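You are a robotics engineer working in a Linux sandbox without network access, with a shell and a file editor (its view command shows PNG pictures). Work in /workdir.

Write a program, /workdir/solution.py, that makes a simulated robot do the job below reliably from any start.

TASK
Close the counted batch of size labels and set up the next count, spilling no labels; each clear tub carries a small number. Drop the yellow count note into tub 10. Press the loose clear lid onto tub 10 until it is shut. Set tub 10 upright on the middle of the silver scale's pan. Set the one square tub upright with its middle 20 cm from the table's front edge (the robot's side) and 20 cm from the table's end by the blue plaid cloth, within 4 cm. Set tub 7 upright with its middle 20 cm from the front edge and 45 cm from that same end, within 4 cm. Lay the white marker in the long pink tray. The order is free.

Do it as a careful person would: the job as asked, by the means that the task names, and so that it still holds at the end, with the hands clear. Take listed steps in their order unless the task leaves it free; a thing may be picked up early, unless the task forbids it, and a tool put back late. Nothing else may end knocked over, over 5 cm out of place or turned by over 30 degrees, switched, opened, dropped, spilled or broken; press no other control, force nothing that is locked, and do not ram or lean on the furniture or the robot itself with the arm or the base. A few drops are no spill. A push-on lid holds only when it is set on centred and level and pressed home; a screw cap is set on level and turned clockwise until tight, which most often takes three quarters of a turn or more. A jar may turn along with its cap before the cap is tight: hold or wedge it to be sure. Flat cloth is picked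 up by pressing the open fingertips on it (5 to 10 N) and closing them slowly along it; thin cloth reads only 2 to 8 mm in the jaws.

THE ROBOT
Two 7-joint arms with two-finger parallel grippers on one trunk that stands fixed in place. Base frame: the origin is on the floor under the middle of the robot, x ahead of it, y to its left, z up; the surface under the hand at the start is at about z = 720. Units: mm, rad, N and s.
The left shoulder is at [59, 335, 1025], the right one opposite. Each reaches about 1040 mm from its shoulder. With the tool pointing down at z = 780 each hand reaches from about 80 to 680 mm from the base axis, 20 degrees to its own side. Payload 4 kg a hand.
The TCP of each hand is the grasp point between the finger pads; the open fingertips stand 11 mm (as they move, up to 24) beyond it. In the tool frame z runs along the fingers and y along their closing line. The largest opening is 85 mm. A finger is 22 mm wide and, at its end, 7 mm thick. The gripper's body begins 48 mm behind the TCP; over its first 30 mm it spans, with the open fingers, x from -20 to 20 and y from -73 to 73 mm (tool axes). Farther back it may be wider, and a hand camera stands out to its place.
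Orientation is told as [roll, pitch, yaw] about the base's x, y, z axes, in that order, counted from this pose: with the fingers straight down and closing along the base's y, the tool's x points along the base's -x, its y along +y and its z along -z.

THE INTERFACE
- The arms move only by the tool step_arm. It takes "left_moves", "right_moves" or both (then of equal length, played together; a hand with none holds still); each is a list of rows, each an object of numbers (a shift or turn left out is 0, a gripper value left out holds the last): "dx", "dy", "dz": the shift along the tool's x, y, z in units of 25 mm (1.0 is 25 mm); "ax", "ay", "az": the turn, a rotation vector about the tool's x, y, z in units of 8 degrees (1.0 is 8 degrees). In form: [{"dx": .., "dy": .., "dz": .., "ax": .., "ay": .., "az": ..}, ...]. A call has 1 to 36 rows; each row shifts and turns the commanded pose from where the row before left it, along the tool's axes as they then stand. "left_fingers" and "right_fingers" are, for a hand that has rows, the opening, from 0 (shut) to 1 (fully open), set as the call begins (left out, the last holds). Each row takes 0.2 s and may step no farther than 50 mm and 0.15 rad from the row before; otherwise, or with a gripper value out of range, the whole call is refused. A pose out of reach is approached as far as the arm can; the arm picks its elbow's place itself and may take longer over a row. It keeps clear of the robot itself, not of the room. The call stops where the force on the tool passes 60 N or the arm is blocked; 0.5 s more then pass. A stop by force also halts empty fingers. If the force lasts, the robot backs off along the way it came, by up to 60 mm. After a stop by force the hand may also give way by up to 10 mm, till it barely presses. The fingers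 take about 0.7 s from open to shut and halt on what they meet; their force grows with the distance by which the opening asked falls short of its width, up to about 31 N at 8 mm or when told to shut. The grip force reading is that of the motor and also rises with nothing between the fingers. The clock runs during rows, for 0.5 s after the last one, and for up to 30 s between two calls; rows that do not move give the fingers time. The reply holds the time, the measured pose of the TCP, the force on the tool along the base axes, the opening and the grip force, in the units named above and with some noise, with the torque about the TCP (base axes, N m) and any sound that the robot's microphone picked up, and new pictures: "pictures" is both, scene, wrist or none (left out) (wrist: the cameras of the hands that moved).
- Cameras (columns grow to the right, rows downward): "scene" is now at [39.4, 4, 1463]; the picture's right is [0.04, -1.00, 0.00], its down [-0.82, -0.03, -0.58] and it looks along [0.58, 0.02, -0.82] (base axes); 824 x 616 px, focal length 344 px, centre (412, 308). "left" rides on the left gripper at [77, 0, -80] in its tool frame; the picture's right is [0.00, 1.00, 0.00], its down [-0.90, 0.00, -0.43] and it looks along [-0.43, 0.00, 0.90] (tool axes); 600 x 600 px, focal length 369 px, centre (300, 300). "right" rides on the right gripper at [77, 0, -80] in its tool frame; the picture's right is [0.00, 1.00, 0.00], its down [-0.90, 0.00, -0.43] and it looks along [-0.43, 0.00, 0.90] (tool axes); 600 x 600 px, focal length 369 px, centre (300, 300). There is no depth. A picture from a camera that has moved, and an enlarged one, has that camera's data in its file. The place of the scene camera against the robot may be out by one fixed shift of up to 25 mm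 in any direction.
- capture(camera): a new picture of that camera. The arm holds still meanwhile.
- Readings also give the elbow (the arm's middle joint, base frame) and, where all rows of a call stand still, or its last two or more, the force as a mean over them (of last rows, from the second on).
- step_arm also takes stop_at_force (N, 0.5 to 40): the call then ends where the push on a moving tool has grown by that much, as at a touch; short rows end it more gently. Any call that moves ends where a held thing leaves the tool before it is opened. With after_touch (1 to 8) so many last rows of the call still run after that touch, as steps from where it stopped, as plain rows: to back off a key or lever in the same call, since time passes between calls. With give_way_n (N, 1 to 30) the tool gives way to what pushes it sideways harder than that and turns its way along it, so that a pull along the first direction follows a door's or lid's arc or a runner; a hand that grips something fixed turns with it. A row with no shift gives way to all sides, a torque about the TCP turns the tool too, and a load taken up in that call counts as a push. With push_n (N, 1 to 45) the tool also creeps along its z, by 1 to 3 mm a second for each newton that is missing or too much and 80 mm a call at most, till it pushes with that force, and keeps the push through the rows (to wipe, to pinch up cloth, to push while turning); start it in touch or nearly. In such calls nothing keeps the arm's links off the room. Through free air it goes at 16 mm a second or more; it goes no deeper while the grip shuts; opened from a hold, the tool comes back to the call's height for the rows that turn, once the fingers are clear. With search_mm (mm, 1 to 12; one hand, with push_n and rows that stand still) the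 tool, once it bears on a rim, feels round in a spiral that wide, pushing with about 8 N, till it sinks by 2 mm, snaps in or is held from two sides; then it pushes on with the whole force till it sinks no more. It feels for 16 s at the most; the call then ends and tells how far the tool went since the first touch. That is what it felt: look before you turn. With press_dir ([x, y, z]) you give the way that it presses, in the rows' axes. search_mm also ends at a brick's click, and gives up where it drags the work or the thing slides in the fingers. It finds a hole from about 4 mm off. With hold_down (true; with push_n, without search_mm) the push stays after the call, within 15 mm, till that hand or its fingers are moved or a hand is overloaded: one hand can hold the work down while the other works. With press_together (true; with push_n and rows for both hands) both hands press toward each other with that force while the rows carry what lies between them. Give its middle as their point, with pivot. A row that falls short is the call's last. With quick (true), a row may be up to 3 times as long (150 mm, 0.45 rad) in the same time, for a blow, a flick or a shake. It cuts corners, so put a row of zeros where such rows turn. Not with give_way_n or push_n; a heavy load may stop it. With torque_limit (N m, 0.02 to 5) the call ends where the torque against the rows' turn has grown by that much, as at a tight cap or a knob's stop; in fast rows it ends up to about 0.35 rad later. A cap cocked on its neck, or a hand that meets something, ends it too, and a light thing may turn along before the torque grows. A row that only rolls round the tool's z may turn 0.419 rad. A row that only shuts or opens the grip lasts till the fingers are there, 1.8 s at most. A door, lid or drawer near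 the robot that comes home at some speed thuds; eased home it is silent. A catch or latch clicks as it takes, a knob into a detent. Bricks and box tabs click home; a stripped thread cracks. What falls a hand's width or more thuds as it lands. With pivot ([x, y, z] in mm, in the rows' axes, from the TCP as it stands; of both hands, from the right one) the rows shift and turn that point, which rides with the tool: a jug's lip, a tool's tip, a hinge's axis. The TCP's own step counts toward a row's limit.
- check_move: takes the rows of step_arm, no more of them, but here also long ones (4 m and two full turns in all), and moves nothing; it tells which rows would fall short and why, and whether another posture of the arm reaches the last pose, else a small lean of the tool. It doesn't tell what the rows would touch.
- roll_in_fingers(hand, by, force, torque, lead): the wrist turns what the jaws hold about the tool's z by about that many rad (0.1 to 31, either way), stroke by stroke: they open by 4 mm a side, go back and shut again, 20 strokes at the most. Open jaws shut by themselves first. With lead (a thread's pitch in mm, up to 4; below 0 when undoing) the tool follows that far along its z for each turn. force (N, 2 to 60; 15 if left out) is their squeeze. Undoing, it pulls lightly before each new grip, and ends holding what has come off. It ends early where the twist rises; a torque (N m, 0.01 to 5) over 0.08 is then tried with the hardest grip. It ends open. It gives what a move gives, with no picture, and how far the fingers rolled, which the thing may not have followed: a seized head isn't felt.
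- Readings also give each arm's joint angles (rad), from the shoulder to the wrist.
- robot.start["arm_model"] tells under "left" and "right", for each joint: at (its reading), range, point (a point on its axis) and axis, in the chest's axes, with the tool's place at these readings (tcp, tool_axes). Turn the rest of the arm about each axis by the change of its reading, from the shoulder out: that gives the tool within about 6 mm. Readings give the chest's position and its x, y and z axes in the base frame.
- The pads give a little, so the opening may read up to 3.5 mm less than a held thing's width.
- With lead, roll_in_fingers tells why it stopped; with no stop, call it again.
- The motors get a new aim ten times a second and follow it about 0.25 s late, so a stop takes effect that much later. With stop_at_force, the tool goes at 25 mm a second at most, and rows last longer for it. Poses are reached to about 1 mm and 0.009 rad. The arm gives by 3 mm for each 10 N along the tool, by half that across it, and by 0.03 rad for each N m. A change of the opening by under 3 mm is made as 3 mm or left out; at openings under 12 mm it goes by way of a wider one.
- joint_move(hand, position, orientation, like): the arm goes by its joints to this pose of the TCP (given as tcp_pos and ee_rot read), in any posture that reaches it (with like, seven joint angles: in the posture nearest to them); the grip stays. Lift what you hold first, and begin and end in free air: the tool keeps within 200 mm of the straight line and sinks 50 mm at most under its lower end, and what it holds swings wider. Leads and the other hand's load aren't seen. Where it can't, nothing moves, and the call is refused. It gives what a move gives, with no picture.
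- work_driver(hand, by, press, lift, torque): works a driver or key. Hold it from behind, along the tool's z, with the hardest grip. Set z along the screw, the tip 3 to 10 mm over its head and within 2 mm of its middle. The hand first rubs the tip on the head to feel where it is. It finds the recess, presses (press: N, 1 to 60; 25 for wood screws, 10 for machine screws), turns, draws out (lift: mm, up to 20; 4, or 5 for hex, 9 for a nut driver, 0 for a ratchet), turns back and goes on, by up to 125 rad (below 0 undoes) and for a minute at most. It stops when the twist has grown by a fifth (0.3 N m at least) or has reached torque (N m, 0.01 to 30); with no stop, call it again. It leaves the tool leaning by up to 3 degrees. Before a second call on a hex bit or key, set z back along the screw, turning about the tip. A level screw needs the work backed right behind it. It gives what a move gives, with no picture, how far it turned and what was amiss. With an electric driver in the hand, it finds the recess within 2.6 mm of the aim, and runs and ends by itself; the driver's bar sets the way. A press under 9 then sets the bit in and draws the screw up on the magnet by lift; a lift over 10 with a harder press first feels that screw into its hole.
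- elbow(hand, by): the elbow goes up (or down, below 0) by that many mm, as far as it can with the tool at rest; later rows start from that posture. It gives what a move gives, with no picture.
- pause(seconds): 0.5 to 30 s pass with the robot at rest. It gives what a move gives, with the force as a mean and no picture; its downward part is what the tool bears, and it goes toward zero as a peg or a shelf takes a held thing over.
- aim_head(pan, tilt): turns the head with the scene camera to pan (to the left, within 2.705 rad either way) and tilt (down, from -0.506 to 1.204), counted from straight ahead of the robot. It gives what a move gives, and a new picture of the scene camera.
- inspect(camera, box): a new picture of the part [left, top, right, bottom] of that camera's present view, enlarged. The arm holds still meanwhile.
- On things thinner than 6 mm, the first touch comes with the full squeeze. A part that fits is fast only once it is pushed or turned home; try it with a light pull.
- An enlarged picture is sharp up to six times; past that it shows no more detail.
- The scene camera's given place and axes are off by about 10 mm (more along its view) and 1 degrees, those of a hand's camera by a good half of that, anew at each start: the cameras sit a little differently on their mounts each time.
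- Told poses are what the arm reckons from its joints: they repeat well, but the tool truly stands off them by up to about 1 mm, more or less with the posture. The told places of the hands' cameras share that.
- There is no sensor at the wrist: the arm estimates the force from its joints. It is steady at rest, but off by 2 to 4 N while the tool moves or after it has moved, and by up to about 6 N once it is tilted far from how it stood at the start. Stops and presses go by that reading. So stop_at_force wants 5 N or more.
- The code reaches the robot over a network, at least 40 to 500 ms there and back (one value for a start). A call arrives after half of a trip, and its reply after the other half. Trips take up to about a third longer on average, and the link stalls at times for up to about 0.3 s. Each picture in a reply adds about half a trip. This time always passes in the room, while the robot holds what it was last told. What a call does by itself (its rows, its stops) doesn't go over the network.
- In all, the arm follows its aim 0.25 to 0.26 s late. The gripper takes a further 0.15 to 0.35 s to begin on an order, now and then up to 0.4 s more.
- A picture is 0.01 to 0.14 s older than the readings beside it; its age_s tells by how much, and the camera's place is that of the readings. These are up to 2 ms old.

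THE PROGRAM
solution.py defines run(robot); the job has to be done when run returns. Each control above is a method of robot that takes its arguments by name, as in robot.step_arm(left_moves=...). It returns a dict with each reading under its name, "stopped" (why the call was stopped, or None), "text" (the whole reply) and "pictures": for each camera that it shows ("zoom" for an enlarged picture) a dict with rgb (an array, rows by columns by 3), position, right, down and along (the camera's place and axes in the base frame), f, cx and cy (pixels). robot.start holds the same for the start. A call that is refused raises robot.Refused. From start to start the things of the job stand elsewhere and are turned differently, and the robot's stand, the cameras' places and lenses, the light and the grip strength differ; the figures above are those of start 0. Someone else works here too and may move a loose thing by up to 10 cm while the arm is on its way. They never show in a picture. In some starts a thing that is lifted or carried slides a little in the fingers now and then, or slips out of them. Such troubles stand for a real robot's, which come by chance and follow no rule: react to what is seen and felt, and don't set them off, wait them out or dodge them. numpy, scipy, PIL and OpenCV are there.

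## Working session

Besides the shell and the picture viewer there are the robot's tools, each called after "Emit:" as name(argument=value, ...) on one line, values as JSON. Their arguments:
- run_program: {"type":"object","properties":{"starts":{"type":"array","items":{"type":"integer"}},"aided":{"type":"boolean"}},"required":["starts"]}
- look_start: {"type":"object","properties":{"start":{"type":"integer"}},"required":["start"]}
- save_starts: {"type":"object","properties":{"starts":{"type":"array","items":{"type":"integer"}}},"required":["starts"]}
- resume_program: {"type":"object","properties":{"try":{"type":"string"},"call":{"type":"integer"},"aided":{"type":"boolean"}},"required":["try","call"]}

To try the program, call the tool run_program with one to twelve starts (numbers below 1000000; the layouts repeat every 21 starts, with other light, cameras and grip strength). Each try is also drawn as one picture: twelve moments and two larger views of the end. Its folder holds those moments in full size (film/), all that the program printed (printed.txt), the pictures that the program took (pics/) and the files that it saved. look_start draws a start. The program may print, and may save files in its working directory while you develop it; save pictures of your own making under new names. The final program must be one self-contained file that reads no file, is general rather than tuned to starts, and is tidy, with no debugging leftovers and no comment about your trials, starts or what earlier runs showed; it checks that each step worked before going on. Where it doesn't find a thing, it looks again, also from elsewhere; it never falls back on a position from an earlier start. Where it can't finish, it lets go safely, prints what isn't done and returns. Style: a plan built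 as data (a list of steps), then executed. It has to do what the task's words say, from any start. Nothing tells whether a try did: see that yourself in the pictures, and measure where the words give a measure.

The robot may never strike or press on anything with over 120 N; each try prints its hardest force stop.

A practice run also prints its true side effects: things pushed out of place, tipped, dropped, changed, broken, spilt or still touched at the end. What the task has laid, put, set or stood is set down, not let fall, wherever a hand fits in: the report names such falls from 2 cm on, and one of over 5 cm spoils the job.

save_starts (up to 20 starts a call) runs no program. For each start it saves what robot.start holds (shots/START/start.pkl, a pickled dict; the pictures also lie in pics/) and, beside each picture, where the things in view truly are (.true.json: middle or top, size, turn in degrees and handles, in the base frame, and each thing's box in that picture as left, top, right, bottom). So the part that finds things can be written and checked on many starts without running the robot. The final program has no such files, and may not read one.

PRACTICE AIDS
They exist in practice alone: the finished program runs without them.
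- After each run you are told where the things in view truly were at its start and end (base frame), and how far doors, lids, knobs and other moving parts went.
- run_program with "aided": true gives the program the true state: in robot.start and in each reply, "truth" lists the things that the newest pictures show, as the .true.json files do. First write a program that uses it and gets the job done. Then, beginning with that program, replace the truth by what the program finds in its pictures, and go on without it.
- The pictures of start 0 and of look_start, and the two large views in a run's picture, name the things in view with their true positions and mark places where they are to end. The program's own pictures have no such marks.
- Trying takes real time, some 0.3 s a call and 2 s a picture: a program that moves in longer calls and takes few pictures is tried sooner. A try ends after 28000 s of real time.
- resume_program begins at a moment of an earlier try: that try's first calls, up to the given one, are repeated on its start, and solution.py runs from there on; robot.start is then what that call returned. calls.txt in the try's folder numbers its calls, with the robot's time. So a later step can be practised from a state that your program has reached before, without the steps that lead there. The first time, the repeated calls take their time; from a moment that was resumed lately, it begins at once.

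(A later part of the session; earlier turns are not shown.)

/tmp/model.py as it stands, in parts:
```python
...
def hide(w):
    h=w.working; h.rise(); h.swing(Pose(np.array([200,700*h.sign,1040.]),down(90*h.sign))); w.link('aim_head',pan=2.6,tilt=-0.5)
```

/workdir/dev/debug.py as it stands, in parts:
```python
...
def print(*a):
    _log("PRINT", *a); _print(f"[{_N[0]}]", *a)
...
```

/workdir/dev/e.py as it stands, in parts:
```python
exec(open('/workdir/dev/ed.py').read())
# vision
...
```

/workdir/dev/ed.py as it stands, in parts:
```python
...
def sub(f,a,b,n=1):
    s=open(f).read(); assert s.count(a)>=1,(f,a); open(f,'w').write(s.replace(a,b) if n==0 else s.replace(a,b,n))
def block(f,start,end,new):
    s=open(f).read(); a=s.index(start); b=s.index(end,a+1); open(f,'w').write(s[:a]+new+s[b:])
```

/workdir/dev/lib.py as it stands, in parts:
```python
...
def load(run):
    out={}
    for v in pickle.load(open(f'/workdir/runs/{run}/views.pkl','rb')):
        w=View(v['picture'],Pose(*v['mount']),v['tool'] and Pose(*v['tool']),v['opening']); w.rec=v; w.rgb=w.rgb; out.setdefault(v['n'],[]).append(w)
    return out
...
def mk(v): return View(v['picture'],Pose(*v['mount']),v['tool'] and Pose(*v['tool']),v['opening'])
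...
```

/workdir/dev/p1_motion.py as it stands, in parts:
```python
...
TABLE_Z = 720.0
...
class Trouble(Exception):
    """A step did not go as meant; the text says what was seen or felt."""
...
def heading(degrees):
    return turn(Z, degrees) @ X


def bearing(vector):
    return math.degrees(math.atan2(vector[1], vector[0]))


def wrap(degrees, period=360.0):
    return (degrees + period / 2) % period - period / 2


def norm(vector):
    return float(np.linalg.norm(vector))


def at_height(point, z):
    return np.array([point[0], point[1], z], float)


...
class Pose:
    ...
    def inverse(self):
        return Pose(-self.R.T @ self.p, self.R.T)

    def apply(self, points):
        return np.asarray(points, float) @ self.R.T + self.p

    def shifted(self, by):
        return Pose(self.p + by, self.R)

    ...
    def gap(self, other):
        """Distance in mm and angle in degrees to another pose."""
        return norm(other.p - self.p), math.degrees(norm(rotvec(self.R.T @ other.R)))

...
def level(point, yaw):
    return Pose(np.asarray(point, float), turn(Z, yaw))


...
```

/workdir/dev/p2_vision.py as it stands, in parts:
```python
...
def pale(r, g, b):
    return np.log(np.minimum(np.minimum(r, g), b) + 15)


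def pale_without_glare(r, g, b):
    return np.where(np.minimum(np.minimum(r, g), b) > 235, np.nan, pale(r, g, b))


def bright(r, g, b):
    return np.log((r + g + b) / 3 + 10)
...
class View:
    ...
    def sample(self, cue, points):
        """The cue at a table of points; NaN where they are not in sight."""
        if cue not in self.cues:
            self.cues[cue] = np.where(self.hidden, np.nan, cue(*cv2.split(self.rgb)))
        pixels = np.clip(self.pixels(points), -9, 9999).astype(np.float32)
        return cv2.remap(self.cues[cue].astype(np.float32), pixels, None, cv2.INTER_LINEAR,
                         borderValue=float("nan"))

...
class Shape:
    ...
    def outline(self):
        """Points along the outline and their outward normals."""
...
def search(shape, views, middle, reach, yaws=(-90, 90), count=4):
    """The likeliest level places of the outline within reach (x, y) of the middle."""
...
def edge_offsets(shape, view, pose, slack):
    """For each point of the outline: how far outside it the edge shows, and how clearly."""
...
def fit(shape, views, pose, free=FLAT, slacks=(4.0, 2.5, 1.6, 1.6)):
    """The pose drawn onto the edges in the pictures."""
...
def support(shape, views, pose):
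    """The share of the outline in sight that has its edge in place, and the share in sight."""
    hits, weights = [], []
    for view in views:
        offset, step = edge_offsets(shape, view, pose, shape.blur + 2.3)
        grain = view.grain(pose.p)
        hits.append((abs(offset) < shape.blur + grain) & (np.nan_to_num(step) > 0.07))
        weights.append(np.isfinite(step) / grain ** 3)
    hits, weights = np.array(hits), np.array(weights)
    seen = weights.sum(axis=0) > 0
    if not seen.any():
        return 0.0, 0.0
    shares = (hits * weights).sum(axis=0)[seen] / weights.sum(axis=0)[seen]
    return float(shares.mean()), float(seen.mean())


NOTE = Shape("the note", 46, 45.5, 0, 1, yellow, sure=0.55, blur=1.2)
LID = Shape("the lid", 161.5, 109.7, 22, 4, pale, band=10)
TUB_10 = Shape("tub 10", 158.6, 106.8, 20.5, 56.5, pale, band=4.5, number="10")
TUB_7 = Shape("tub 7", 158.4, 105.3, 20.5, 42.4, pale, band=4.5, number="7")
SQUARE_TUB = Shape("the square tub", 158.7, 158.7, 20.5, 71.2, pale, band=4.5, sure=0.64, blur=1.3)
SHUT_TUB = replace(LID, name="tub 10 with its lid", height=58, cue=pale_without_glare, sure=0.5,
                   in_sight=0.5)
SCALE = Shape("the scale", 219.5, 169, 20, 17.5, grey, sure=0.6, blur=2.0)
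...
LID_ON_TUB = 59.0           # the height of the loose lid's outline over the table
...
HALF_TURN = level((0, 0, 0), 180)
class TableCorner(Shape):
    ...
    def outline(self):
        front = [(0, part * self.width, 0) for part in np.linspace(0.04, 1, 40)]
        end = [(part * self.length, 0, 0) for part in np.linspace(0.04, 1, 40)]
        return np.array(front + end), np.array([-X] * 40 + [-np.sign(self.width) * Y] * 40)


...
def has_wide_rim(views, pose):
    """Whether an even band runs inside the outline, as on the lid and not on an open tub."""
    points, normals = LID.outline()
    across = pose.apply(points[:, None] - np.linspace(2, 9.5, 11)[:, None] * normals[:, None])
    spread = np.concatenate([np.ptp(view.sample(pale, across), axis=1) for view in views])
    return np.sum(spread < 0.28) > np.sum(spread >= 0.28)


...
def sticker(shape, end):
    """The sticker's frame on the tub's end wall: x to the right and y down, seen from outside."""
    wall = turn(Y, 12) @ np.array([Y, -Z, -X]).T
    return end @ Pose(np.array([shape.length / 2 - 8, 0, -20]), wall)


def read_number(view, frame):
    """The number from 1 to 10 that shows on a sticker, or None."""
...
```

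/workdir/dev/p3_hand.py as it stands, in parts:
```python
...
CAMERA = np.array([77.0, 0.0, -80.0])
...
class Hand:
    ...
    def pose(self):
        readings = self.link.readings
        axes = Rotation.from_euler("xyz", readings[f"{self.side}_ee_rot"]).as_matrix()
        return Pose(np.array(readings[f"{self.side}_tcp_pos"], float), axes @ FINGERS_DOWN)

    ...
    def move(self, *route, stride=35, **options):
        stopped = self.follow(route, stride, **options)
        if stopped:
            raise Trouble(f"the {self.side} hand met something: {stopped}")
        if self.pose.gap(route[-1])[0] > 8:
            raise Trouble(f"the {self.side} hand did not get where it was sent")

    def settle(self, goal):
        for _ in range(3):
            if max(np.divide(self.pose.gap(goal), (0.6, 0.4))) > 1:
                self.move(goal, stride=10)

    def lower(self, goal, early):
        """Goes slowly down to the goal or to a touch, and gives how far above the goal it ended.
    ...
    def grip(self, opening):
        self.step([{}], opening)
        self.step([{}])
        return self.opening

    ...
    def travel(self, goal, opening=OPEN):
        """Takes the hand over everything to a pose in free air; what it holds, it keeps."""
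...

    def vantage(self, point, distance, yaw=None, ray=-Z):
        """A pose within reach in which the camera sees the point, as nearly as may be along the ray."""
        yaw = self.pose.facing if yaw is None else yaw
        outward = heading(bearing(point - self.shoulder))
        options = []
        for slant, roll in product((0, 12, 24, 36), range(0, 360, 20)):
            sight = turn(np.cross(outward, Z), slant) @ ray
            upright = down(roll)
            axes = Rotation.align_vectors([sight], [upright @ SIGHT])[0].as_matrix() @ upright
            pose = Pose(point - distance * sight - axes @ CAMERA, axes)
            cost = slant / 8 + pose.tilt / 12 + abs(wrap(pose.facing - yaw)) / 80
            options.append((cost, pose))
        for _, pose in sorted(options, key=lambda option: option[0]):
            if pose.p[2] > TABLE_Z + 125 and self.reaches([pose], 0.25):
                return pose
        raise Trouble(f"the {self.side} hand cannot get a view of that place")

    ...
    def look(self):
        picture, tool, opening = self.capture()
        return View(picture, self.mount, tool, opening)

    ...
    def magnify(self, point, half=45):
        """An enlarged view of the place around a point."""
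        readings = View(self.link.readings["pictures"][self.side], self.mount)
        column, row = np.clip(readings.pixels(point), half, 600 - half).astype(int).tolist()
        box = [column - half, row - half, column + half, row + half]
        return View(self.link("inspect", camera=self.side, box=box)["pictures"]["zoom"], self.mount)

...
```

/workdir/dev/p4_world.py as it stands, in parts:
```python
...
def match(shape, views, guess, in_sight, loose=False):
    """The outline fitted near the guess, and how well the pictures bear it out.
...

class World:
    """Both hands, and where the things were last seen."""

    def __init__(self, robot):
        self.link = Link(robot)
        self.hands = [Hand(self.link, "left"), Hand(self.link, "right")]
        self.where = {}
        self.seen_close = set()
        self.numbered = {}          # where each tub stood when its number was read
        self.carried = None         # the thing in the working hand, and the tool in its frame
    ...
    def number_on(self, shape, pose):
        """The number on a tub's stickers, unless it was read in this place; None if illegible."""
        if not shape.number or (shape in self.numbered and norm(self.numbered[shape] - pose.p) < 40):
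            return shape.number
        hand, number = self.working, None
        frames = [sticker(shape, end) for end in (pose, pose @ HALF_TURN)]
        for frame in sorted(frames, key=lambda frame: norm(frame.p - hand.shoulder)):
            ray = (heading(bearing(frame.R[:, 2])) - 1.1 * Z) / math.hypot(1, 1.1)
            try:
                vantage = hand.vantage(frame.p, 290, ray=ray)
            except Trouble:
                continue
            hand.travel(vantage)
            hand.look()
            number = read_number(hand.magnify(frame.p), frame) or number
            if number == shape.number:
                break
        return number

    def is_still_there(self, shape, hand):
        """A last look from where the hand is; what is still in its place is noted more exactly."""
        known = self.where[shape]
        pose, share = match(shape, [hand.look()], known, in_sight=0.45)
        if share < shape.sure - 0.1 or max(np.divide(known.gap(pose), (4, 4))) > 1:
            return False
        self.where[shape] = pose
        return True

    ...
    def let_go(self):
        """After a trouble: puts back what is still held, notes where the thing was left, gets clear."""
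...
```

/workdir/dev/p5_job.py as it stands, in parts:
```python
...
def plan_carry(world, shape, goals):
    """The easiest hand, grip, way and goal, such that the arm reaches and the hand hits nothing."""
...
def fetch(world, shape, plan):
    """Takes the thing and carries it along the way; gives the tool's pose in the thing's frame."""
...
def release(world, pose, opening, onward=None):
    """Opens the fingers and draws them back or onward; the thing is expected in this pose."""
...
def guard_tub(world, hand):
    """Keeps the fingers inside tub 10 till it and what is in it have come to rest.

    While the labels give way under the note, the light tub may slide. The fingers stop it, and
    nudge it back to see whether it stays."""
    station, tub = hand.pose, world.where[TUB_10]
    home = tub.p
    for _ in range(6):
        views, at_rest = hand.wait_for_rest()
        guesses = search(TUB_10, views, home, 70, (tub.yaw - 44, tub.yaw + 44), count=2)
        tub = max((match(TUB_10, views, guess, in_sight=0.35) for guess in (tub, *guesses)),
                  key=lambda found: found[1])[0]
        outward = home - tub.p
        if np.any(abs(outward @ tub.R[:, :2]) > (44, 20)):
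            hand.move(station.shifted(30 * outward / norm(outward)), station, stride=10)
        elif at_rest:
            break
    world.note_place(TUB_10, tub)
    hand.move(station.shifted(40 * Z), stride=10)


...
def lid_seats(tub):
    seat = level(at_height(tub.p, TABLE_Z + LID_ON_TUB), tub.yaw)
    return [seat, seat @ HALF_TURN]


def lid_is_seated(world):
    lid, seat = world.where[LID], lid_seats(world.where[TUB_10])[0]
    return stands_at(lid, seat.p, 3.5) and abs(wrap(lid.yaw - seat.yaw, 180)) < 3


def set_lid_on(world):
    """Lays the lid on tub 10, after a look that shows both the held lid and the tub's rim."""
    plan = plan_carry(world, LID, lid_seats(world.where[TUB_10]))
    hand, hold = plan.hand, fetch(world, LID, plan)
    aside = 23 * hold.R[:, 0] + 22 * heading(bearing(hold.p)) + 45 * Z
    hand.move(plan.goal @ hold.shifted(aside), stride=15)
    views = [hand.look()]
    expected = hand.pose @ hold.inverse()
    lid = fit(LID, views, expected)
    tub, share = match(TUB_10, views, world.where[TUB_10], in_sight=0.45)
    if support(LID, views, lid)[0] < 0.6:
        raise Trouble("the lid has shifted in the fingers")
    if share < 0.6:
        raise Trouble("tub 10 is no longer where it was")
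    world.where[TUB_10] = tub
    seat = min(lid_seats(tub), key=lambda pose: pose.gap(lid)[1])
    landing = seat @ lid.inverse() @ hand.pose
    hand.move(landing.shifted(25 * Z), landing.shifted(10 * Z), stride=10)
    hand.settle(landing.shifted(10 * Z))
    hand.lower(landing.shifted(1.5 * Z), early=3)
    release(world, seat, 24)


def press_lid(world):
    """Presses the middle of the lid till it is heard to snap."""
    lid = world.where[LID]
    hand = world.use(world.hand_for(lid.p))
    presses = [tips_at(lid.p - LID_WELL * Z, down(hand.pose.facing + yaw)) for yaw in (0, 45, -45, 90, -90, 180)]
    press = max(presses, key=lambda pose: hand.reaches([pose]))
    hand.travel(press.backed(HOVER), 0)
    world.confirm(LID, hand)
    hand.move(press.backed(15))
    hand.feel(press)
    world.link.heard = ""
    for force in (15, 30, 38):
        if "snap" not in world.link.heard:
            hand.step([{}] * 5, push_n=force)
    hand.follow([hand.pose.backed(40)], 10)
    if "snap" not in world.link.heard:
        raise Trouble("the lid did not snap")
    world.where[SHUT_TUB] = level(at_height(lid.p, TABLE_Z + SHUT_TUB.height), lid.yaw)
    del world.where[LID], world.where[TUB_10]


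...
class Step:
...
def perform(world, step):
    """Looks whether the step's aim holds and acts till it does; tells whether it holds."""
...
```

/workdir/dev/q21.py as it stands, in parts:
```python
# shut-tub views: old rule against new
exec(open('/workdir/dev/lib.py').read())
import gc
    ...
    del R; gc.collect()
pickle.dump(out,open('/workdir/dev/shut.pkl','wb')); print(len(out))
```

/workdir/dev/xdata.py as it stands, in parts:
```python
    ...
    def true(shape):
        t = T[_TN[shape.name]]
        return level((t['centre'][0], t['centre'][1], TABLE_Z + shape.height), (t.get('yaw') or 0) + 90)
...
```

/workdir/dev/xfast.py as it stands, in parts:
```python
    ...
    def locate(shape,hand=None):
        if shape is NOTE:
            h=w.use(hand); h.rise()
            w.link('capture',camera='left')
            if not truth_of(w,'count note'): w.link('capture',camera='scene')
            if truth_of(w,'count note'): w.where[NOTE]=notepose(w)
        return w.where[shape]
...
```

```bash
cd /workdir; cat > dev/q22.py <<'E'
exec(open('/workdir/dev/lib.py').read())
R=pickle.load(open('/workdir/dev/shut.pkl','rb'))
OLD=SHUT_TUB; NEW=replace(SHUT_TUB,cue=pale)
old_support=support
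def new_support(shape, views, pose):
    hits, weights = [], []
    points, normals = shape.outline()
    for view in views:
        offset, step = edge_offsets(shape, view, pose, shape.blur + 2.3)
        grain = view.grain(pose.p)
        hits.append((abs(offset) < shape.blur + grain) & (np.nan_to_num(step) > 0.07))
        glare = view.sample(pale, pose.apply(points + 3 * normals)[None])[0] > math.log(250)
        weights.append((np.isfinite(step) & (hits[-1]|~glare)) / grain ** 3)
    hits, weights = np.array(hits), np.array(weights)
    seen = weights.sum(axis=0) > 0
    if not seen.any():
        return 0.0, 0.0
    shares = (hits * weights).sum(axis=0)[seen] / weights.sum(axis=0)[seen]
    return float(shares.mean()), float(seen.mean())
for r in R:
    v=mk(r); f=max((x for x in r['fits'] if x[0]==SHUT_TUB.name),key=lambda f:f[3][0]*min(1,f[3][1]/.3)); p=Pose(f[1],f[2])
    g=p@level((2,-2,0),1)
    a=fit(OLD,[v],g); b=fit(NEW,[v],g)
    sa=old_support(OLD,[v],a); sb=new_support(NEW,[v],b)
    if min(sa+sb)<0.85 or a.gap(b)[0]>.4:
        print(r['run'],r['n'],round(p.p[2]),'old %.2f %.2f'%sa,'new %.2f %.2f'%sb,'d %.1f %.1f'%a.gap(b),has_wide_rim([v],a),has_wide_rim([v],b))
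E
python3 dev/q22.py
```

```text
015_start0 201 778 old 1.00 0.77 new 1.00 0.87 d 0.0 0.0 True True
015_start0 254 805 old 0.80 0.69 new 0.82 0.94 d 0.0 0.1 True True
015_start0 256 796 old 0.89 0.71 new 0.90 0.76 d 0.0 0.0 True True
015_start0 285 778 old 0.95 0.47 new 0.92 0.50 d 0.0 0.0 False False
015_start0 291 778 old 0.98 0.56 new 0.98 0.56 d 0.0 0.0 False False
015_start0 293 778 old 0.84 0.99 new 0.83 1.00 d 0.0 0.0 False False
015_start0 295 788 old 0.78 1.00 new 0.78 1.00 d 0.0 0.0 False False
015_start0 423 778 old 0.79 0.79 new 0.78 0.81 d 0.0 0.0 False False
015_start0 425 778 old 0.83 0.92 new 0.77 1.00 d 1.9 0.1 False False
015_start8 317 795 old 0.84 0.65 new 0.89 0.79 d 0.1 0.0 True True
015_start8 319 796 old 0.90 0.62 new 0.89 0.69 d 0.0 0.0 True True
015_start8 348 775 old 0.75 0.99 new 0.76 1.00 d 0.0 0.0 False False
015_start8 350 786 old 0.74 1.00 new 0.74 1.00 d 0.0 0.0 False False
015_start8 352 787 old 0.78 1.00 new 0.78 1.00 d 0.0 0.0 False False
015_start8 354 785 old 0.78 1.00 new 0.78 1.00 d 0.0 0.0 False False
015_start8 356 785 old 0.79 1.00 new 0.79 1.00 d 0.0 0.0 False False
015_start8 358 787 old 0.78 0.88 new 0.79 1.00 d 0.0 0.0 False False
015_start8 360 786 old 0.74 1.00 new 0.74 1.00 d 0.0 0.0 False False
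015_start8 362 785 old 0.77 1.00 new 0.77 1.00 d 0.0 0.0 False False
015_start8 364 785 old 0.78 1.00 new 0.78 1.00 d 0.0 0.0 False False
015_start8 366 786 old 0.79 1.00 new 0.79 1.00 d 0.0 0.0 False False
015_start8 368 796 old 0.73 0.91 new 0.73 0.91 d 0.0 0.0 False False
015_start8 370 786 old 0.76 1.00 new 0.76 1.00 d 0.0 0.0 False False
015_start8 372 787 old 0.73 1.00 new 0.73 1.00 d 0.0 0.0 False False
015_start8 374 785 old 0.74 1.00 new 0.74 1.00 d 0.0 0.0 False False
015_start8 376 786 old 0.79 1.00 new 0.79 1.00 d 0.0 0.0 False False
021_start0 153 778 old 1.00 0.85 new 1.00 1.00 d 0.0 0.0 True True
021_start0 156 778 old 1.00 0.82 new 1.00 0.87 d 0.0 0.0 True True
021_start0 174 796 old 0.86 0.65 new 0.86 0.74 d 0.1 0.0 True True
021_start0 236 796 old 0.88 0.73 new 0.85 0.78 d 0.0 0.0 True True
033_start17 188 796 old 0.81 0.79 new 0.82 0.91 d 0.1 0.1 True True
033_start17 248 796 old 0.82 0.91 new 0.79 0.92 d 0.1 0.0 True True
033_start2 161 778 old 1.00 0.83 new 1.00 1.00 d 0.1 0.0 True True
033_start2 164 778 old 1.00 0.78 new 1.00 0.87 d 0.0 0.0 True True
033_start2 182 796 old 0.83 0.83 new 0.82 0.95 d 0.0 0.0 True True
033_start2 296 796 old 0.79 0.92 new 0.79 1.00 d 0.0 0.0 True True
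033_start4 183 796 old 0.82 0.72 new 0.81 0.76 d 0.0 0.0 True True
033_start4 243 796 old 0.83 0.74 new 0.82 0.77 d 0.0 0.0 True True
033_start5 160 778 old 1.00 0.81 new 1.00 0.86 d 0.0 0.0 True True
033_start5 178 796 old 0.92 0.63 new 0.89 0.72 d 0.0 0.0 True True
033_start5 322 796 old 0.80 0.72 new 0.81 0.76 d 0.0 0.0 True True
033_start6 183 796 old 0.83 0.77 new 0.79 0.81 d 0.0 0.0 True True
033_start6 290 796 old 0.84 0.72 new 0.83 0.76 d 0.0 0.0 True True
035_start1051 197 778 old 1.00 0.79 new 1.00 0.87 d 0.0 0.1 True True
035_start1051 215 796 old 0.85 0.79 new 0.84 0.90 d 0.0 0.0 True True
035_start1055 164 778 old 1.00 0.78 new 1.00 0.88 d 0.1 0.1 True True
035_start1055 182 796 old 0.87 0.71 new 0.87 0.77 d 0.0 0.0 True True
035_start1055 240 796 old 0.87 0.67 new 0.82 0.72 d 0.0 0.0 True True
035_start1057 185 797 old 0.65 0.99 new 0.64 1.00 d 0.0 0.0 True True
035_start1057 244 796 old 0.84 0.74 new 0.82 0.77 d 0.0 0.0 True True
035_start1058 160 778 old 1.00 0.83 new 1.00 0.85 d 0.0 0.0 True True
035_start1058 178 796 old 0.93 0.56 new 0.90 0.67 d 0.0 0.0 True True
035_start1058 181 785 old 0.85 0.69 new 0.84 0.71 d 0.0 0.0 True True
035_start1058 186 796 old 0.95 0.54 new 0.92 0.65 d 0.0 0.0 True True
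035_start1058 189 779 old 0.72 0.77 new 0.72 0.77 d 3.6 0.1 True True
035_start1058 194 796 old 0.93 0.59 new 0.92 0.67 d 0.0 0.0 True True
035_start1058 197 785 old 0.82 0.72 new 0.81 0.73 d 0.1 0.0 True True
035_start1058 202 796 old 0.95 0.55 new 0.92 0.67 d 0.0 0.0 True True
035_start1058 263 796 old 0.93 0.59 new 0.87 0.69 d 0.0 0.0 True True
035_start1058 266 785 old 0.84 0.72 new 0.82 0.73 d 0.1 0.0 True True
035_start1058 271 796 old 0.86 0.64 new 0.84 0.71 d 0.0 0.0 True True
035_start1058 288 796 old 0.86 0.64 new 0.87 0.71 d 0.0 0.0 True True
035_start1059 183 796 old 0.77 1.00 new 0.77 1.00 d 0.0 0.0 True True
035_start1059 261 796 old 0.83 1.00 new 0.83 1.00 d 0.0 0.0 True True
037_start2016 180 796 old 0.91 0.72 new 0.89 0.73 d 0.0 0.0 True True
037_start2016 239 796 old 0.93 0.71 new 0.89 0.73 d 0.0 0.0 True True
037_start2018 158 778 old 1.00 0.78 new 1.00 1.00 d 0.1 0.0 True True
037_start2018 161 778 old 1.00 0.79 new 1.00 0.87 d 0.0 0.0 True True
037_start2018 178 796 old 0.83 0.92 new 0.78 1.00 d 0.0 0.0 True True
037_start2018 234 796 old 0.89 0.79 new 0.87 0.91 d 0.0 0.0 True True
037_start2020 161 778 old 1.00 0.85 new 1.00 1.00 d 0.0 0.0 True True
037_start2020 164 778 old 1.00 0.82 new 1.00 0.88 d 0.1 0.0 True True
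037_start2020 181 796 old 0.88 0.67 new 0.85 0.78 d 0.0 0.0 True True
037_start2020 238 796 old 0.94 0.64 new 0.90 0.81 d 0.0 0.0 True True
037_start2026 182 778 old 1.00 0.73 new 1.00 1.00 d 0.1 0.1 True True
037_start2026 185 778 old 1.00 0.77 new 1.00 0.82 d 0.0 0.0 True True
037_start2026 204 796 old 1.00 0.50 new 1.00 0.65 d 0.1 0.0 True True
037_start2026 262 796 old 0.98 0.58 new 0.96 0.69 d 0.1 0.1 True True
050_start3024 168 778 old 1.00 0.83 new 1.00 1.00 d 0.0 0.1 True True
050_start3024 190 795 old 0.76 0.85 new 0.67 1.00 d 0.0 0.0 True True
050_start3024 250 796 old 0.86 0.65 new 0.74 0.88 d 0.1 0.0 True True
050_start3027 179 778 old 1.00 0.83 new 1.00 0.86 d 0.0 0.0 True True
050_start3027 196 796 old 0.92 0.85 new 0.79 1.00 d 0.0 0.0 True True
050_start3027 252 796 old 0.98 0.69 new 0.97 0.83 d 0.1 0.1 True True
050_start3030 195 796 old 0.85 0.77 new 0.84 0.78 d 0.0 0.0 True True
050_start3030 252 796 old 0.82 0.79 new 0.80 0.82 d 0.0 0.0 True True
050_start3033 173 778 old 1.00 0.79 new 1.00 1.00 d 0.1 0.1 True True
050_start3033 176 778 old 1.00 0.76 new 1.00 0.87 d 0.0 0.0 True True
050_start3033 193 796 old 0.80 0.85 new 0.78 0.99 d 0.1 0.0 True True
050_start3033 249 796 old 0.80 0.82 new 0.80 0.95 d 0.0 0.0 True True
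050_start3036 249 778 old 1.00 0.76 new 1.00 1.00 d 0.3 0.1 True True
050_start3036 252 778 old 1.00 0.08 new 1.00 0.87 d 0.4 0.0 True True
050_start3036 259 778 old 1.00 0.83 new 1.00 1.00 d 0.2 0.0 True True
050_start3036 262 778 old 1.00 0.85 new 1.00 0.87 d 0.0 0.0 True True
050_start3036 279 796 old 1.00 0.50 new 1.00 0.67 d 0.0 0.0 True True
050_start3036 339 796 old 1.00 0.51 new 1.00 0.67 d 0.1 0.0 True True
050_start3039 197 796 old 0.90 0.63 new 0.91 0.71 d 0.0 0.0 True True
050_start3039 272 796 old 0.96 0.60 new 0.94 0.69 d 0.0 0.0 True True
```

```bash
cd /workdir; cat dev/ed.py; python3 - <<'E'
exec(open('dev/ed.py').read())
sub(p2,'''def pale_without_glare(r, g, b):
    return np.where(np.minimum(np.minimum(r, g), b) > 235, np.nan, pale(r, g, b))


''','')
sub(p2,'''    """The share of the outline in sight that has its edge in place, and the share in sight."""
    hits, weights = [], []
''','''    """The share of the outline in sight that has its edge in place, and the share in sight.

    An edge that is lost in glare counts as out of sight."""
    points, normals = shape.outline()
    hits, weights = [], []
''')
sub(p2,'''        weights.append(np.isfinite(step) / grain ** 3)
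''','''        glare = view.sample(pale, pose.apply([points + 3 * normals]))[0] > pale(235, 235, 235)
        weights.append((np.isfinite(step) & (hits[-1] | ~glare)) / grain ** 3)
''')
sub(p2,'''SHUT_TUB = replace(LID, name="tub 10 with its lid", height=58, cue=pale_without_glare, sure=0.5,
                   in_sight=0.5)''','''SHUT_TUB = replace(LID, name="tub 10 with its lid", height=58, sure=0.5, in_sight=0.5)''')
E
cat > dev/q23.py <<'E'
exec(open('/workdir/dev/lib.py').read())
import json
class R: Refused=KeyError
r=R(); r.start=pickle.load(open('shots/8/start.pkl','rb')); w=World(r)
for n in range(21):
    T={}
    for f in glob.glob(f'shots/{n}/pics/*.true.json'):
        d=json.load(open(f)); d=d if isinstance(d,list) else d.get('things',d)
        for t in d: T[t['name']]=t
    for shape,name in ((TUB_10,'number 10 tub'),(TUB_7,'number 7 tub')):
        t=T[name]; pose=level(at_height(t['centre'],720+shape.height),t['yaw']+90)
        h=w.hands[0]; o=[]
        frames = [sticker(shape, end) for end in (pose, pose @ HALF_TURN)]
        for frame in sorted(frames, key=lambda frame: norm(frame.p - h.shoulder)):
            for aside in (0,35,-35):
                ray = (heading(bearing(frame.R[:, 2])+aside) - 1.1 * Z) / math.hypot(1, 1.1)
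                try:
                    v=h.vantage(frame.p,290,ray=ray); s=frame.p-v.apply(CAMERA); s/=norm(s); o.append('%.2f'%(s@frame.R[:,2]))
                except Trouble: o.append(' -- ')
            o.append('|')
        print(n,shape.name,pose.p[:2].round(),round(wrap(pose.yaw,180)),*o) if shape is TUB_10 or n in (0,6,9,12,18,1,2,3,4,5) else 0
E
python3 dev/q23.py
```

```text
p1,p2,p3,p4,p5=[f'/workdir/dev/{x}.py' for x in ('p1_motion','p2_vision','p3_hand','p4_world','p5_job')]
def sub(f,a,b,n=1):
    s=open(f).read(); assert s.count(a)>=1,(f,a); open(f,'w').write(s.replace(a,b) if n==0 else s.replace(a,b,n))
def block(f,start,end,new):
    s=open(f).read(); a=s.index(start); b=s.index(end,a+1); open(f,'w').write(s[:a]+new+s[b:])
0 tub 10 [490.  40.] 0 0.50 0.39  --  | 0.17 0.39 0.04 |
0 tub 7 [778. -84.] -11 0.50 0.39 0.39 |  --   --   --  |
1 tub 10 [482.  89.] -76 0.50  --  0.39 | 0.36 0.07 0.39 |
1 tub 7 [828. -34.] -11 0.50 0.39 0.39 |  --   --   --  |
2 tub 10 [502.  44.] -78 0.50 0.39 0.39 | 0.21 0.07 0.39 |
2 tub 7 [828. -84.] -11 0.50 0.39 0.39 |  --   --   --  |
3 tub 10 [378.  97.] -6 0.50 0.39  --  | 0.33 0.39 0.21 |
3 tub 7 [778. -34.] -11 0.50 0.39 0.39 |  --   --   --  |
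4 tub 10 [564.   5.] 1 0.50 0.39 0.39 | 0.17 0.24 -0.14 |
4 tub 7 [ 828. -134.] -11 0.50 0.39 0.39 |  --   --   --  |
5 tub 10 [495. -28.] -1 0.50 0.39 0.39 | 0.19 0.39 0.05 |
5 tub 7 [ 828. -134.] -11 0.50 0.39 0.39 |  --   --   --  |
6 tub 10 [474.  54.] 23 0.50 0.39 0.39 | 0.39 0.39 0.12 |
6 tub 7 [828. -84.] -11 0.50 0.39 0.39 |  --   --   --  |
7 tub 10 [380.  99.] -33  --  0.39 0.39 | 0.31 0.39 0.20 |
8 tub 10 [487.  70.] 9 0.50 0.39  --  | 0.35 0.39 0.06 |
9 tub 10 [507. -11.] -86 0.50 0.39 0.39 | 0.23 0.09 0.39 |
9 tub 7 [ 828. -134.] -11 0.50 0.39 0.39 |  --   --   --  |
10 tub 10 [390.  32.] 10 0.50 0.39 0.39 | 0.50 0.39 0.25 |
11 tub 10 [482.  59.] -62 0.50  --  0.39 | 0.15 0.03 0.23 |
12 tub 10 [438.  46.] -19  --  0.39  --  | 0.13 0.22 0.01 |
12 tub 7 [778. -84.] -11 0.50 0.39 0.39 |  --   --   --  |
13 tub 10 [505. -27.] 8 0.50 0.39 0.39 | 0.23 0.39 0.08 |
14 tub 10 [472.  47.] -2 0.50 0.39  --  | 0.17 0.39 0.03 |
15 tub 10 [456.  86.] 11 0.50 0.39  --  | 0.36 0.39 0.06 |
16 tub 10 [473.  37.] 24 0.50 0.39 0.39 | 0.50 0.39 0.14 |
17 tub 10 [440.  94.] 85 0.50 0.39 0.39 | 0.50 0.27 0.39 |
18 tub 10 [487. 102.] 3 0.50 0.39  --  | 0.34 0.39 0.03 |
18 tub 7 [828. -34.] -11 0.50 0.39 0.39 |  --   --   --  |
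19 tub 10 [465.  86.] -28  --  0.39 0.39 | 0.11 0.20 0.01 |
20 tub 10 [484.  52.] 8 0.50 0.39  --  | 0.35 0.39 0.06 |
```

```bash
cd /workdir; python3 - <<'E'
exec(open('dev/ed.py').read())
sub(p3,'''    def vantage(self, point, distance, yaw=None, ray=-Z):''','''    def vantage(self, point, distance, yaw=None, ray=-Z, slants=(0, 12, 24, 36)):''')
sub(p3,'''product((0, 12, 24, 36), range(0, 360, 20))''','''product(slants, range(0, 360, 20))''')
block(p4,'''        hand, number = self.working, None
''','''    def is_still_there''','''        hand, numbers = self.working, []
        frames = [sticker(shape, end) for end in (pose, pose @ HALF_TURN)]
        frames.sort(key=lambda frame: norm(frame.p - hand.shoulder))
        for aside, frame in product((0, 35, -35), frames):
            ray = (heading(bearing(frame.R[:, 2]) + aside) - 1.1 * Z) / math.hypot(1, 1.1)
            try:
                vantage = hand.vantage(frame.p, 290, ray=ray, slants=(0, 12))
            except Trouble:
                continue
            hand.travel(vantage)
            hand.look()
            numbers += filter(None, [read_number(hand.magnify(frame.p), frame)])
            if shape.number in numbers or len(numbers) > 1:
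                break
        return numbers[-1] if numbers else None

''')
E
dev/lg.sh 037_start2018 92 122 | cut -c1-140
```

```text
[92] fit the lid [500.5 -119.3 724] yaw -0.1 s 1.00 v 0.87 
[93] r 3 [501.2 -169 779.5] [0 0 -0] w 25.9 
[94] r 3 s8 [500.8 -169 751.4] [0 0 -0] w 25.9 F [0.8, -1.1, 2.6] 
[95] r 5 s5 [500.3 -168.7 745.3] [0 0 -0] w 25.9 F [0.9, 0.1, 2.6] TOUCH5
[96] r 1 [500.3 -168.5 745.4] [0 0 -0] w 25.9 
[97] r 1 f0.0 [500.5 -169 745.9] [0 0 -0] w 12.0 
[98] r 1 [500.6 -168.9 745.9] [0 0 -0] w 12.0 
[99] r 9 [500.3 -168.9 816.2] [0 0 -0] w 12.0 
[100] r 16 [453 34.9 815.5] [0 0 -78] w 12.0 
[101] r 3 [427.4 51.7 845.6] [0 0 -79] w 12.0 
[102] fit tub 10 [502 44.3 776.5] yaw -78.1 s 1.00 v 0.49 
[102] fit the lid [475.3 61.4 824.1] yaw -78.7 tilt 0.3 s 0.95 v 0.28 
[103] r 6 [455 33.9 810.5] [0 0 -78] w 12.0 
[104] r 1 [454 33.8 810.8] [0 0 -78] w 12.0 
[105] r 4 s5 [454.4 34 801.6] [0 0 -78] w 12.0 F [-1.3, 0.5, 3.2] 
[106] r 1 f0.28 [454.5 34.1 801.6] [0 0 -78] w 24.0 
[107] r 1 [454.5 34.1 801.6] [0 0 -78] w 24.0 
[108] r 4 [454.6 34.2 831.8] [0 0 -78] w 24.0 
[109] r 3 [454.1 34.6 900.1] [0 0 -78] w 24.0 
[110] joint r 0 [511.6 -8.6 911.8] [0 15 -80] w 24.0 
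[111] r 1 f1.0 [511.7 -8.6 911.8] [0 15 -80] w 85.2 
[112] fit the lid [501.9 44.8 779] yaw -78.1 s 1.00 v 1.00 
[113] r 1 f0.0 [511.7 -8.5 911.8] [0 15 -80] w 0.0 
[114] r 3 [501.8 44 910] [0 0 -80] w 0.0 
[115] fit the lid [501.9 44.6 779] yaw -78.1 s 1.00 v 0.83 
[116] r 3 [501.4 45.6 815.8] [0 0 -80] w 0.0 
[117] r 1 s8 [501.6 44.8 805] [0 0 -80] w 0.0 F [-1.7, 0.8, 2.0] 
[118] r 5 s5 [501.6 45.1 800.3] [0 0 -80] w 0.0 F [-2.0, 0.9, 3.7] TOUCH4
[119] r 5 {'push_n': 15} [503.1 46 799.5] [0 0 -80] w 0.0 F [-4.0, -1.0, 14.8] 
[120] r 5 {'push_n': 30} [503.6 46.7 798] [1 0 -80] w 0.0 F [-8.0, -3.9, 29.0] ['heard: snap']
[121] r 5 [502.2 44.2 821.2] [0 0 -80] w 0.0 
[121] ===== lay the marker in the tray
[122] r 3 [502 44.6 900.2] [0 0 -80] w 0.0 
```

```bash
cd /workdir; cat > dev/xs.py <<'E'
def seat_only(world):
    lid = world.locate(LID)
    if lid.p[2] < TABLE_Z + 30:
        world.locate(TUB_10)
    set_lid_on(world)
    world.locate(LID)
    if not lid_is_seated(world):
        raise Trouble("the lid lies off the tub's rim")
    world.ok = True
def tr(n):
    t=_T.get(n); return t and (t['centre'], t.get('yaw'), t.get('tilt'))
def exp(w):
    w.working=w.hands[1]; w.seen_close|={LID,TUB_10}; w.numbered[TUB_10]=w.where[TUB_10].p; del w.where[NOTE]
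    tub=w.locate(TUB_10); w.locate(LID)
    for off,yaw in CASES:
        goal=level(at_height(tub.p+np.r_[off,0],TABLE_Z+LID_ON_TUB),tub.yaw+yaw)
        plan=plan_carry(w,LID,[goal]); hold=fetch(w,LID,plan); h=plan.hand
        h.move(goal.shifted(30*Z)@hold)
        h.taken_at=None; h.grip(30); w.let_go(); h.look()
        print('CASE',off,yaw,'lid',tr('tub lid'),'tub',tr('number 10 tub'))
        w.ok=False
        r=perform(w,Step('seat',seat_only,lambda w:w.ok))
        print('RESULT',r,'lid',tr('tub lid'),'tub',tr('number 10 tub'))
        if not r: break
        tub=w.where[TUB_10]
    hide(w)
E
(cat dev/xs.py; echo 'CASES=[((0,0),0),((5,-15),10),((-25,15),0),((10,-45),25),((0,-80),40),((0,-110),55)]') > /tmp/e.py; dev/xr.sh /tmp/e.py 037_start2018; dev/lg.sh 037_start2018 80 92 | cut -c1-110
```

```text
[80] l 1 f1.0 [451.5 25.6 909.6] [0 15 -160] w 84.7 
[81] fit tub 10 [501.6 43.7 776.5] yaw -78.4 s 1.00 v 1.00 
[81] ===== press the lid onto tub 10
[82] joint l 0 [400.4 520.3 1040.1] [0 0 90] w 84.7 
[83] joint r 0 [490.9 -172.7 900.1] [0 15 -100] w 85.2 
[84] r 2 [490.4 -172.3 856.5] [0 15 -100] w 85.2 
[85] fit the lid [500.2 -119.8 724] yaw -0.1 s 1.00 v 1.00 
[86] r 3 [488.3 -183.5 900.2] [0 15 -100] w 85.2 
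[87] joint r 0 [492.2 -8.6 909.2] [0 15 -100] w 85.2 
[88] fit tub 10 [502.1 43.7 776.5] yaw -78.5 s 1.00 v 1.00 
[89] joint r 0 [500.1 -169.7 900] [0 0 0] w 85.2 
[90] r 1 f0.31 [500.2 -169.7 900.2] [0 0 -0] w 25.9 
[91] r 2 [499.1 -169.7 854.9] [0 0 -0] w 25.9 
[92] fit the lid [500.5 -119.3 724] yaw -0.1 s 1.00 v 0.87 
```

Emit:
resume_program(try="037_start2018", call=82, aided=true)

```text
start 2018: the program ran to its end; ended at 502 s after 164 calls; force stops 0; side effects: none; picture: runs/051_start2018/film.png
truly, at the start (base frame, mm): count note middle [540.0, 260.0, 721.0], its own corners [[511.0, 273.0, 722.0], [526.0, 232.0, 722.0], [569.0, 247.0, 720.0], [554.0, 288.0, 720.0]], 100% lying open; number 10 tub middle [502.0, 44.0, 749.0], turned 12.0 degrees; kitchen scale pan top [488.0, -300.0, 738.0], turned -90.0 degrees; marker pen middle [734.0, 8.0, 727.0], turned -37.0 degrees; pen tray top [616.0, -240.0, 724.0], turned -90.0 degrees; number 7 tub middle [828.0, -84.0, 742.0], turned -101.0 degrees; square number 8 tub middle [750.0, 206.0, 756.0], turned -90.0 degrees; tub lid middle [500.0, -120.0, 723.0], turned -90.0 degrees; kitchen scale middle [470.0, -300.0, 729.0], turned -90.0 degrees; long pink tray middle [616.0, -240.0, 725.0], turned -90.0 degrees; count slip middle [616.0, -58.0, 724.0], its own corners [[604.0, -50.0, 725.0], [610.0, -71.0, 725.0], [627.0, -67.0, 725.0], [622.0, -45.0, 725.0]], 100% lying open; kitchen scale tare button middle [384.0, -355.0, 739.0], slid to -0.0 (shut 0.0, open 2.0); xxxl size label middle [697.0, 243.0, 727.0], its own corners [[703.0, 256.0, 725.0], [689.0, 254.0, 725.0], [692.0, 230.0, 727.0], [706.0, 232.0, 728.0]], 100% lying open; xxxl size label middle [700.0,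 214.0, 729.0], its own corners [[709.0, 224.0, 730.0], [695.0, 227.0, 729.0], [691.0, 203.0, 728.0], [704.0, 201.0, 730.0]], 100% lying open; xxxl size label middle [692.0, 182.0, 728.0], its own corners [[698.0, 194.0, 730.0], [686.0, 193.0, 725.0], [685.0, 170.0, 726.0], [698.0, 170.0, 733.0]], 100% lying open; xxxl size label middle [705.0, 236.0, 730.0], its own corners [[709.0, 222.0, 731.0], [718.0, 232.0, 733.0], [702.0, 249.0, 728.0], [692.0, 239.0, 728.0]], 100% lying open
truly, at the end (base frame, mm): count note middle [458.0, 75.0, 747.0], its own corners [[477.0, 86.0, 770.0], [438.0, 67.0, 770.0], [440.0, 63.0, 724.0], [480.0, 81.0, 724.0]], 24% lying open; number 10 tub middle [499.0, 20.0, 749.0], turned 25.0 degrees; kitchen scale tare button middle [384.0, -355.0, 739.0], slid to -0.0 (shut 0.0, open 2.0); kitchen scale middle [470.0, -300.0, 729.0], turned -90.0 degrees; filled mailing bag middle [720.0, -413.0, 765.0]
truly, parts that move: kitchen scale tare button slides from 0 (shut) to 2 (open) mm: -0 at the start, -0 to -0 on the way, -0 at the end
[23] CASE (0, 0) 0 lid ([501.0, 43.0, 778.0], -168.0, 0) tub ([502.0, 43.0, 749.0], 11.0, 0)
[54] RESULT True lid ([501.0, 43.0, 778.0], -170.0, 0) tub ([501.0, 43.0, 749.0], 11.0, 0)
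[70] CASE (5, -15) 10 lid ([492.0, 20.0, 778.0], -155.0, 0) tub ([492.0, 20.0, 749.0], 26.0, 0)
[88] seat: tub 10 is no longer where it was
[111] seat: tub 10 is no longer where it was
[134] seat: tub 10 is no longer where it was
[157] seat: tub 10 is no longer where it was
[162] RESULT False lid ([499.0, 19.0, 778.0], -156.0, 0) tub ([499.0, 20.0, 749.0], 25.0, 0)
calls 164 cpu 6
```

```bash
cd /workdir; python3 - <<'E'
exec(open('dev/ed.py').read())
sub(p4,'''class World:
''','''def match_around(shape, views, known, in_sight):
    """The best match for a level thing that may have slid or turned a little."""
    guesses = search(shape, views, known.p, 70, (known.yaw - 44, known.yaw + 44), count=2)
    return max((match(shape, views, guess, in_sight) for guess in (known, *guesses)),
               key=lambda found: found[1])


class World:
''')
sub(p5,'''        guesses = search(TUB_10, views, home, 70, (tub.yaw - 44, tub.yaw + 44), count=2)
        tub = max((match(TUB_10, views, guess, in_sight=0.35) for guess in (tub, *guesses)),
                  key=lambda found: found[1])[0]
''','''        tub = match_around(TUB_10, views, tub, in_sight=0.35)[0]
''')
block(p5,'def set_lid_on(world):','def press_lid','''def sight_seat(world, hand, hold, seat):
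    """From a look that shows both the held lid and the tub's rim: the lid's seat, and its hold."""
    aside = 23 * hold.R[:, 0] + 22 * heading(bearing(hold.p)) + 45 * Z
    for _ in range(3):
        hand.move(seat @ hold.shifted(aside), stride=15)
        views = [hand.look()]
        lid = fit(LID, views, hand.pose @ hold.inverse())
        tub, share = match_around(TUB_10, views, world.where[TUB_10], in_sight=0.45)
        if support(LID, views, lid)[0] < 0.6:
            raise Trouble("the lid has shifted in the fingers")
        if share < 0.6:
            break
        world.where[TUB_10] = tub
        expected, seat = seat, min(lid_seats(tub), key=lambda pose: pose.gap(lid)[1])
        if max(np.divide(seat.gap(expected), (8, 5))) < 1:
            return seat, lid.inverse() @ hand.pose
    raise Trouble("tub 10 is no longer where it was")


def set_lid_on(world):
    plan = plan_carry(world, LID, lid_seats(world.where[TUB_10]))
    hand = plan.hand
    seat, hold = sight_seat(world, hand, fetch(world, LID, plan), plan.goal)
    landing = seat @ hold
    hand.move(landing.shifted(25 * Z), landing.shifted(10 * Z), stride=10)
    hand.settle(landing.shifted(10 * Z))
    hand.lower(landing.shifted(1.5 * Z), early=3)
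    release(world, seat, 24)


''')
E
(cat dev/xs.py; echo 'CASES=[((5,-15),10),((-25,15),0),((10,-45),25),((0,-80),40),((0,-110),55)]') > /tmp/e.py; dev/xr.sh /tmp/e.py 037_start2018
```

```text
(no output)
```

Emit:
resume_program(try="037_start2018", call=82, aided=true)

```text
start 2018: the program ran to its end; ended at 466 s after 150 calls; force stops 0; side effects: none; picture: runs/052_start2018/film.png
truly, at the start (base frame, mm): count note middle [540.0, 260.0, 721.0], its own corners [[511.0, 273.0, 722.0], [526.0, 232.0, 722.0], [569.0, 247.0, 720.0], [554.0, 288.0, 720.0]], 100% lying open; number 10 tub middle [502.0, 44.0, 749.0], turned 12.0 degrees; kitchen scale pan top [488.0, -300.0, 738.0], turned -90.0 degrees; marker pen middle [734.0, 8.0, 727.0], turned -37.0 degrees; pen tray top [616.0, -240.0, 724.0], turned -90.0 degrees; number 7 tub middle [828.0, -84.0, 742.0], turned -101.0 degrees; square number 8 tub middle [750.0, 206.0, 756.0], turned -90.0 degrees; tub lid middle [500.0, -120.0, 723.0], turned -90.0 degrees; kitchen scale middle [470.0, -300.0, 729.0], turned -90.0 degrees; long pink tray middle [616.0, -240.0, 725.0], turned -90.0 degrees; count slip middle [616.0, -58.0, 724.0], its own corners [[604.0, -50.0, 725.0], [610.0, -71.0, 725.0], [627.0, -67.0, 725.0], [622.0, -45.0, 725.0]], 100% lying open; kitchen scale tare button middle [384.0, -355.0, 739.0], slid to -0.0 (shut 0.0, open 2.0); xxxl size label middle [697.0, 243.0, 727.0], its own corners [[703.0, 256.0, 725.0], [689.0, 254.0, 725.0], [692.0, 230.0, 727.0], [706.0, 232.0, 728.0]], 100% lying open; xxxl size label middle [700.0, 214.0, 729.0], its own corners [[709.0, 224.0, 730.0], [695.0, 227.0, 729.0], [691.0, 203.0, 728.0], [704.0, 201.0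, 730.0]], 100% lying open; xxxl size label middle [692.0, 182.0, 728.0], its own corners [[698.0, 194.0, 730.0], [686.0, 193.0, 725.0], [685.0, 170.0, 726.0], [698.0, 170.0, 733.0]], 100% lying open; xxxl size label middle [705.0, 236.0, 730.0], its own corners [[709.0, 222.0, 731.0], [718.0, 232.0, 733.0], [702.0, 249.0, 728.0], [692.0, 239.0, 728.0]], 100% lying open
truly, at the end (base frame, mm): count note middle [346.0, -165.0, 732.0], its own corners [[375.0, -151.0, 736.0], [335.0, -136.0, 724.0], [318.0, -179.0, 730.0], [358.0, -193.0, 742.0]], 100% lying open; number 10 tub middle [382.0, -155.0, 749.0], turned -97.0 degrees; kitchen scale pan top [488.0, -300.0, 738.0], turned -90.0 degrees; marker pen middle [734.0, 8.0, 727.0], turned -37.0 degrees; pen tray top [616.0, -240.0, 724.0], turned -90.0 degrees; number 7 tub middle [828.0, -84.0, 742.0], turned -101.0 degrees; square number 8 tub middle [750.0, 206.0, 756.0], turned -90.0 degrees; tub lid middle [383.0, -155.0, 778.0], turned 84.0 degrees; count slip middle [616.0, -58.0, 724.0], its own corners [[604.0, -50.0, 725.0], [610.0, -71.0, 725.0], [627.0, -67.0, 725.0], [622.0, -45.0, 725.0]], 100% lying open; tape tag middle [683.0, -40.0, 721.0], turned -72.0 degrees; xxxl size label middle [692.0, 182.0, 728.0], its own corners [[698.0, 194.0, 730.0], [686.0, 193.0, 725.0], [685.0, 170.0, 726.0], [698.0, 170.0, 733.0]], 100% lying open; xxxl size label middle [698.0, 174.0, 729.0], its own corners [[694.0, 187.0, 727.0], [707.0, 185.0, 731.0], [703.0, 161.0, 731.0], [690.0, 163.0, 728.0]], 100% lying open; xxxl size label middle [699.0, 176.0, 728.0], its own corners [[709.0, 167.0, 730.0], [712.0, 181.0, 730.0], [690.0, 185.0, 725.0], [687.0, 172.0, 725.0]], 100% lying open; xxxl size label middle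 [706.0, 165.0, 727.0], its own corners [[715.0, 175.0, 728.0], [702.0, 178.0, 726.0], [697.0, 155.0, 726.0], [710.0, 152.0, 727.0]], 100% lying open; xxxl size label middle [719.0, 157.0, 730.0], its own corners [[730.0, 166.0, 730.0], [732.0, 153.0, 730.0], [709.0, 148.0, 729.0], [706.0, 162.0, 731.0]], 100% lying open; xxxl size label middle [720.0, 161.0, 729.0], its own corners [[733.0, 156.0, 728.0], [731.0, 170.0, 730.0], [708.0, 166.0, 731.0], [709.0, 153.0, 728.0]], 100% lying open
truly, parts that move: kitchen scale tare button slides from 0 (shut) to 2 (open) mm: -0 at the start, -0 to -0 on the way, -0 at the end
[23] CASE (5, -15) 10 lid ([505.0, 27.0, 781.0], -159.0, 0) tub ([502.0, 43.0, 749.0], 12.0, 0)
[54] RESULT True lid ([502.0, 43.0, 778.0], -167.0, 0) tub ([502.0, 43.0, 749.0], 12.0, 0)
[70] CASE (-25, 15) 0 lid ([476.0, 57.0, 781.0], -168.0, 0) tub ([501.0, 44.0, 749.0], 12.0, 0)
[102] RESULT True lid ([501.0, 43.0, 778.0], -167.0, 0) tub ([502.0, 43.0, 749.0], 12.0, 0)
[118] CASE (10, -45) 25 lid ([510.0, -3.0, 781.0], -143.0, 0) tub ([501.0, 44.0, 749.0], 12.0, 0)
[146] RESULT True lid ([498.0, 41.0, 778.0], -167.0, 0) tub ([498.0, 41.0, 749.0], 12.0, 0)
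[150] Traceback (most recent call last):
  File "solution.py", line 1595, in run
    _run(robot)
    ~~~~^^^^^^^
  File "solution.py", line 1620, in _run
    exp(w)
    ~~~^^^
  File "solution.py", line 1640, in exp
    plan=plan_carry(w,LID,[goal]); hold=fetch(w,LID,plan); h=plan.hand
                                        ~~~~~^^^^^^^^^^^^
  File "solution.py", line 1170, in fetch
    pose = world.confirm(shape, hand)
  File "solution.py", line 1028, in confirm
    raise Trouble(f"{shape.name} is no longer where it was")
<run_path>.Trouble: the lid is no longer where it was

calls 150 cpu 5
```

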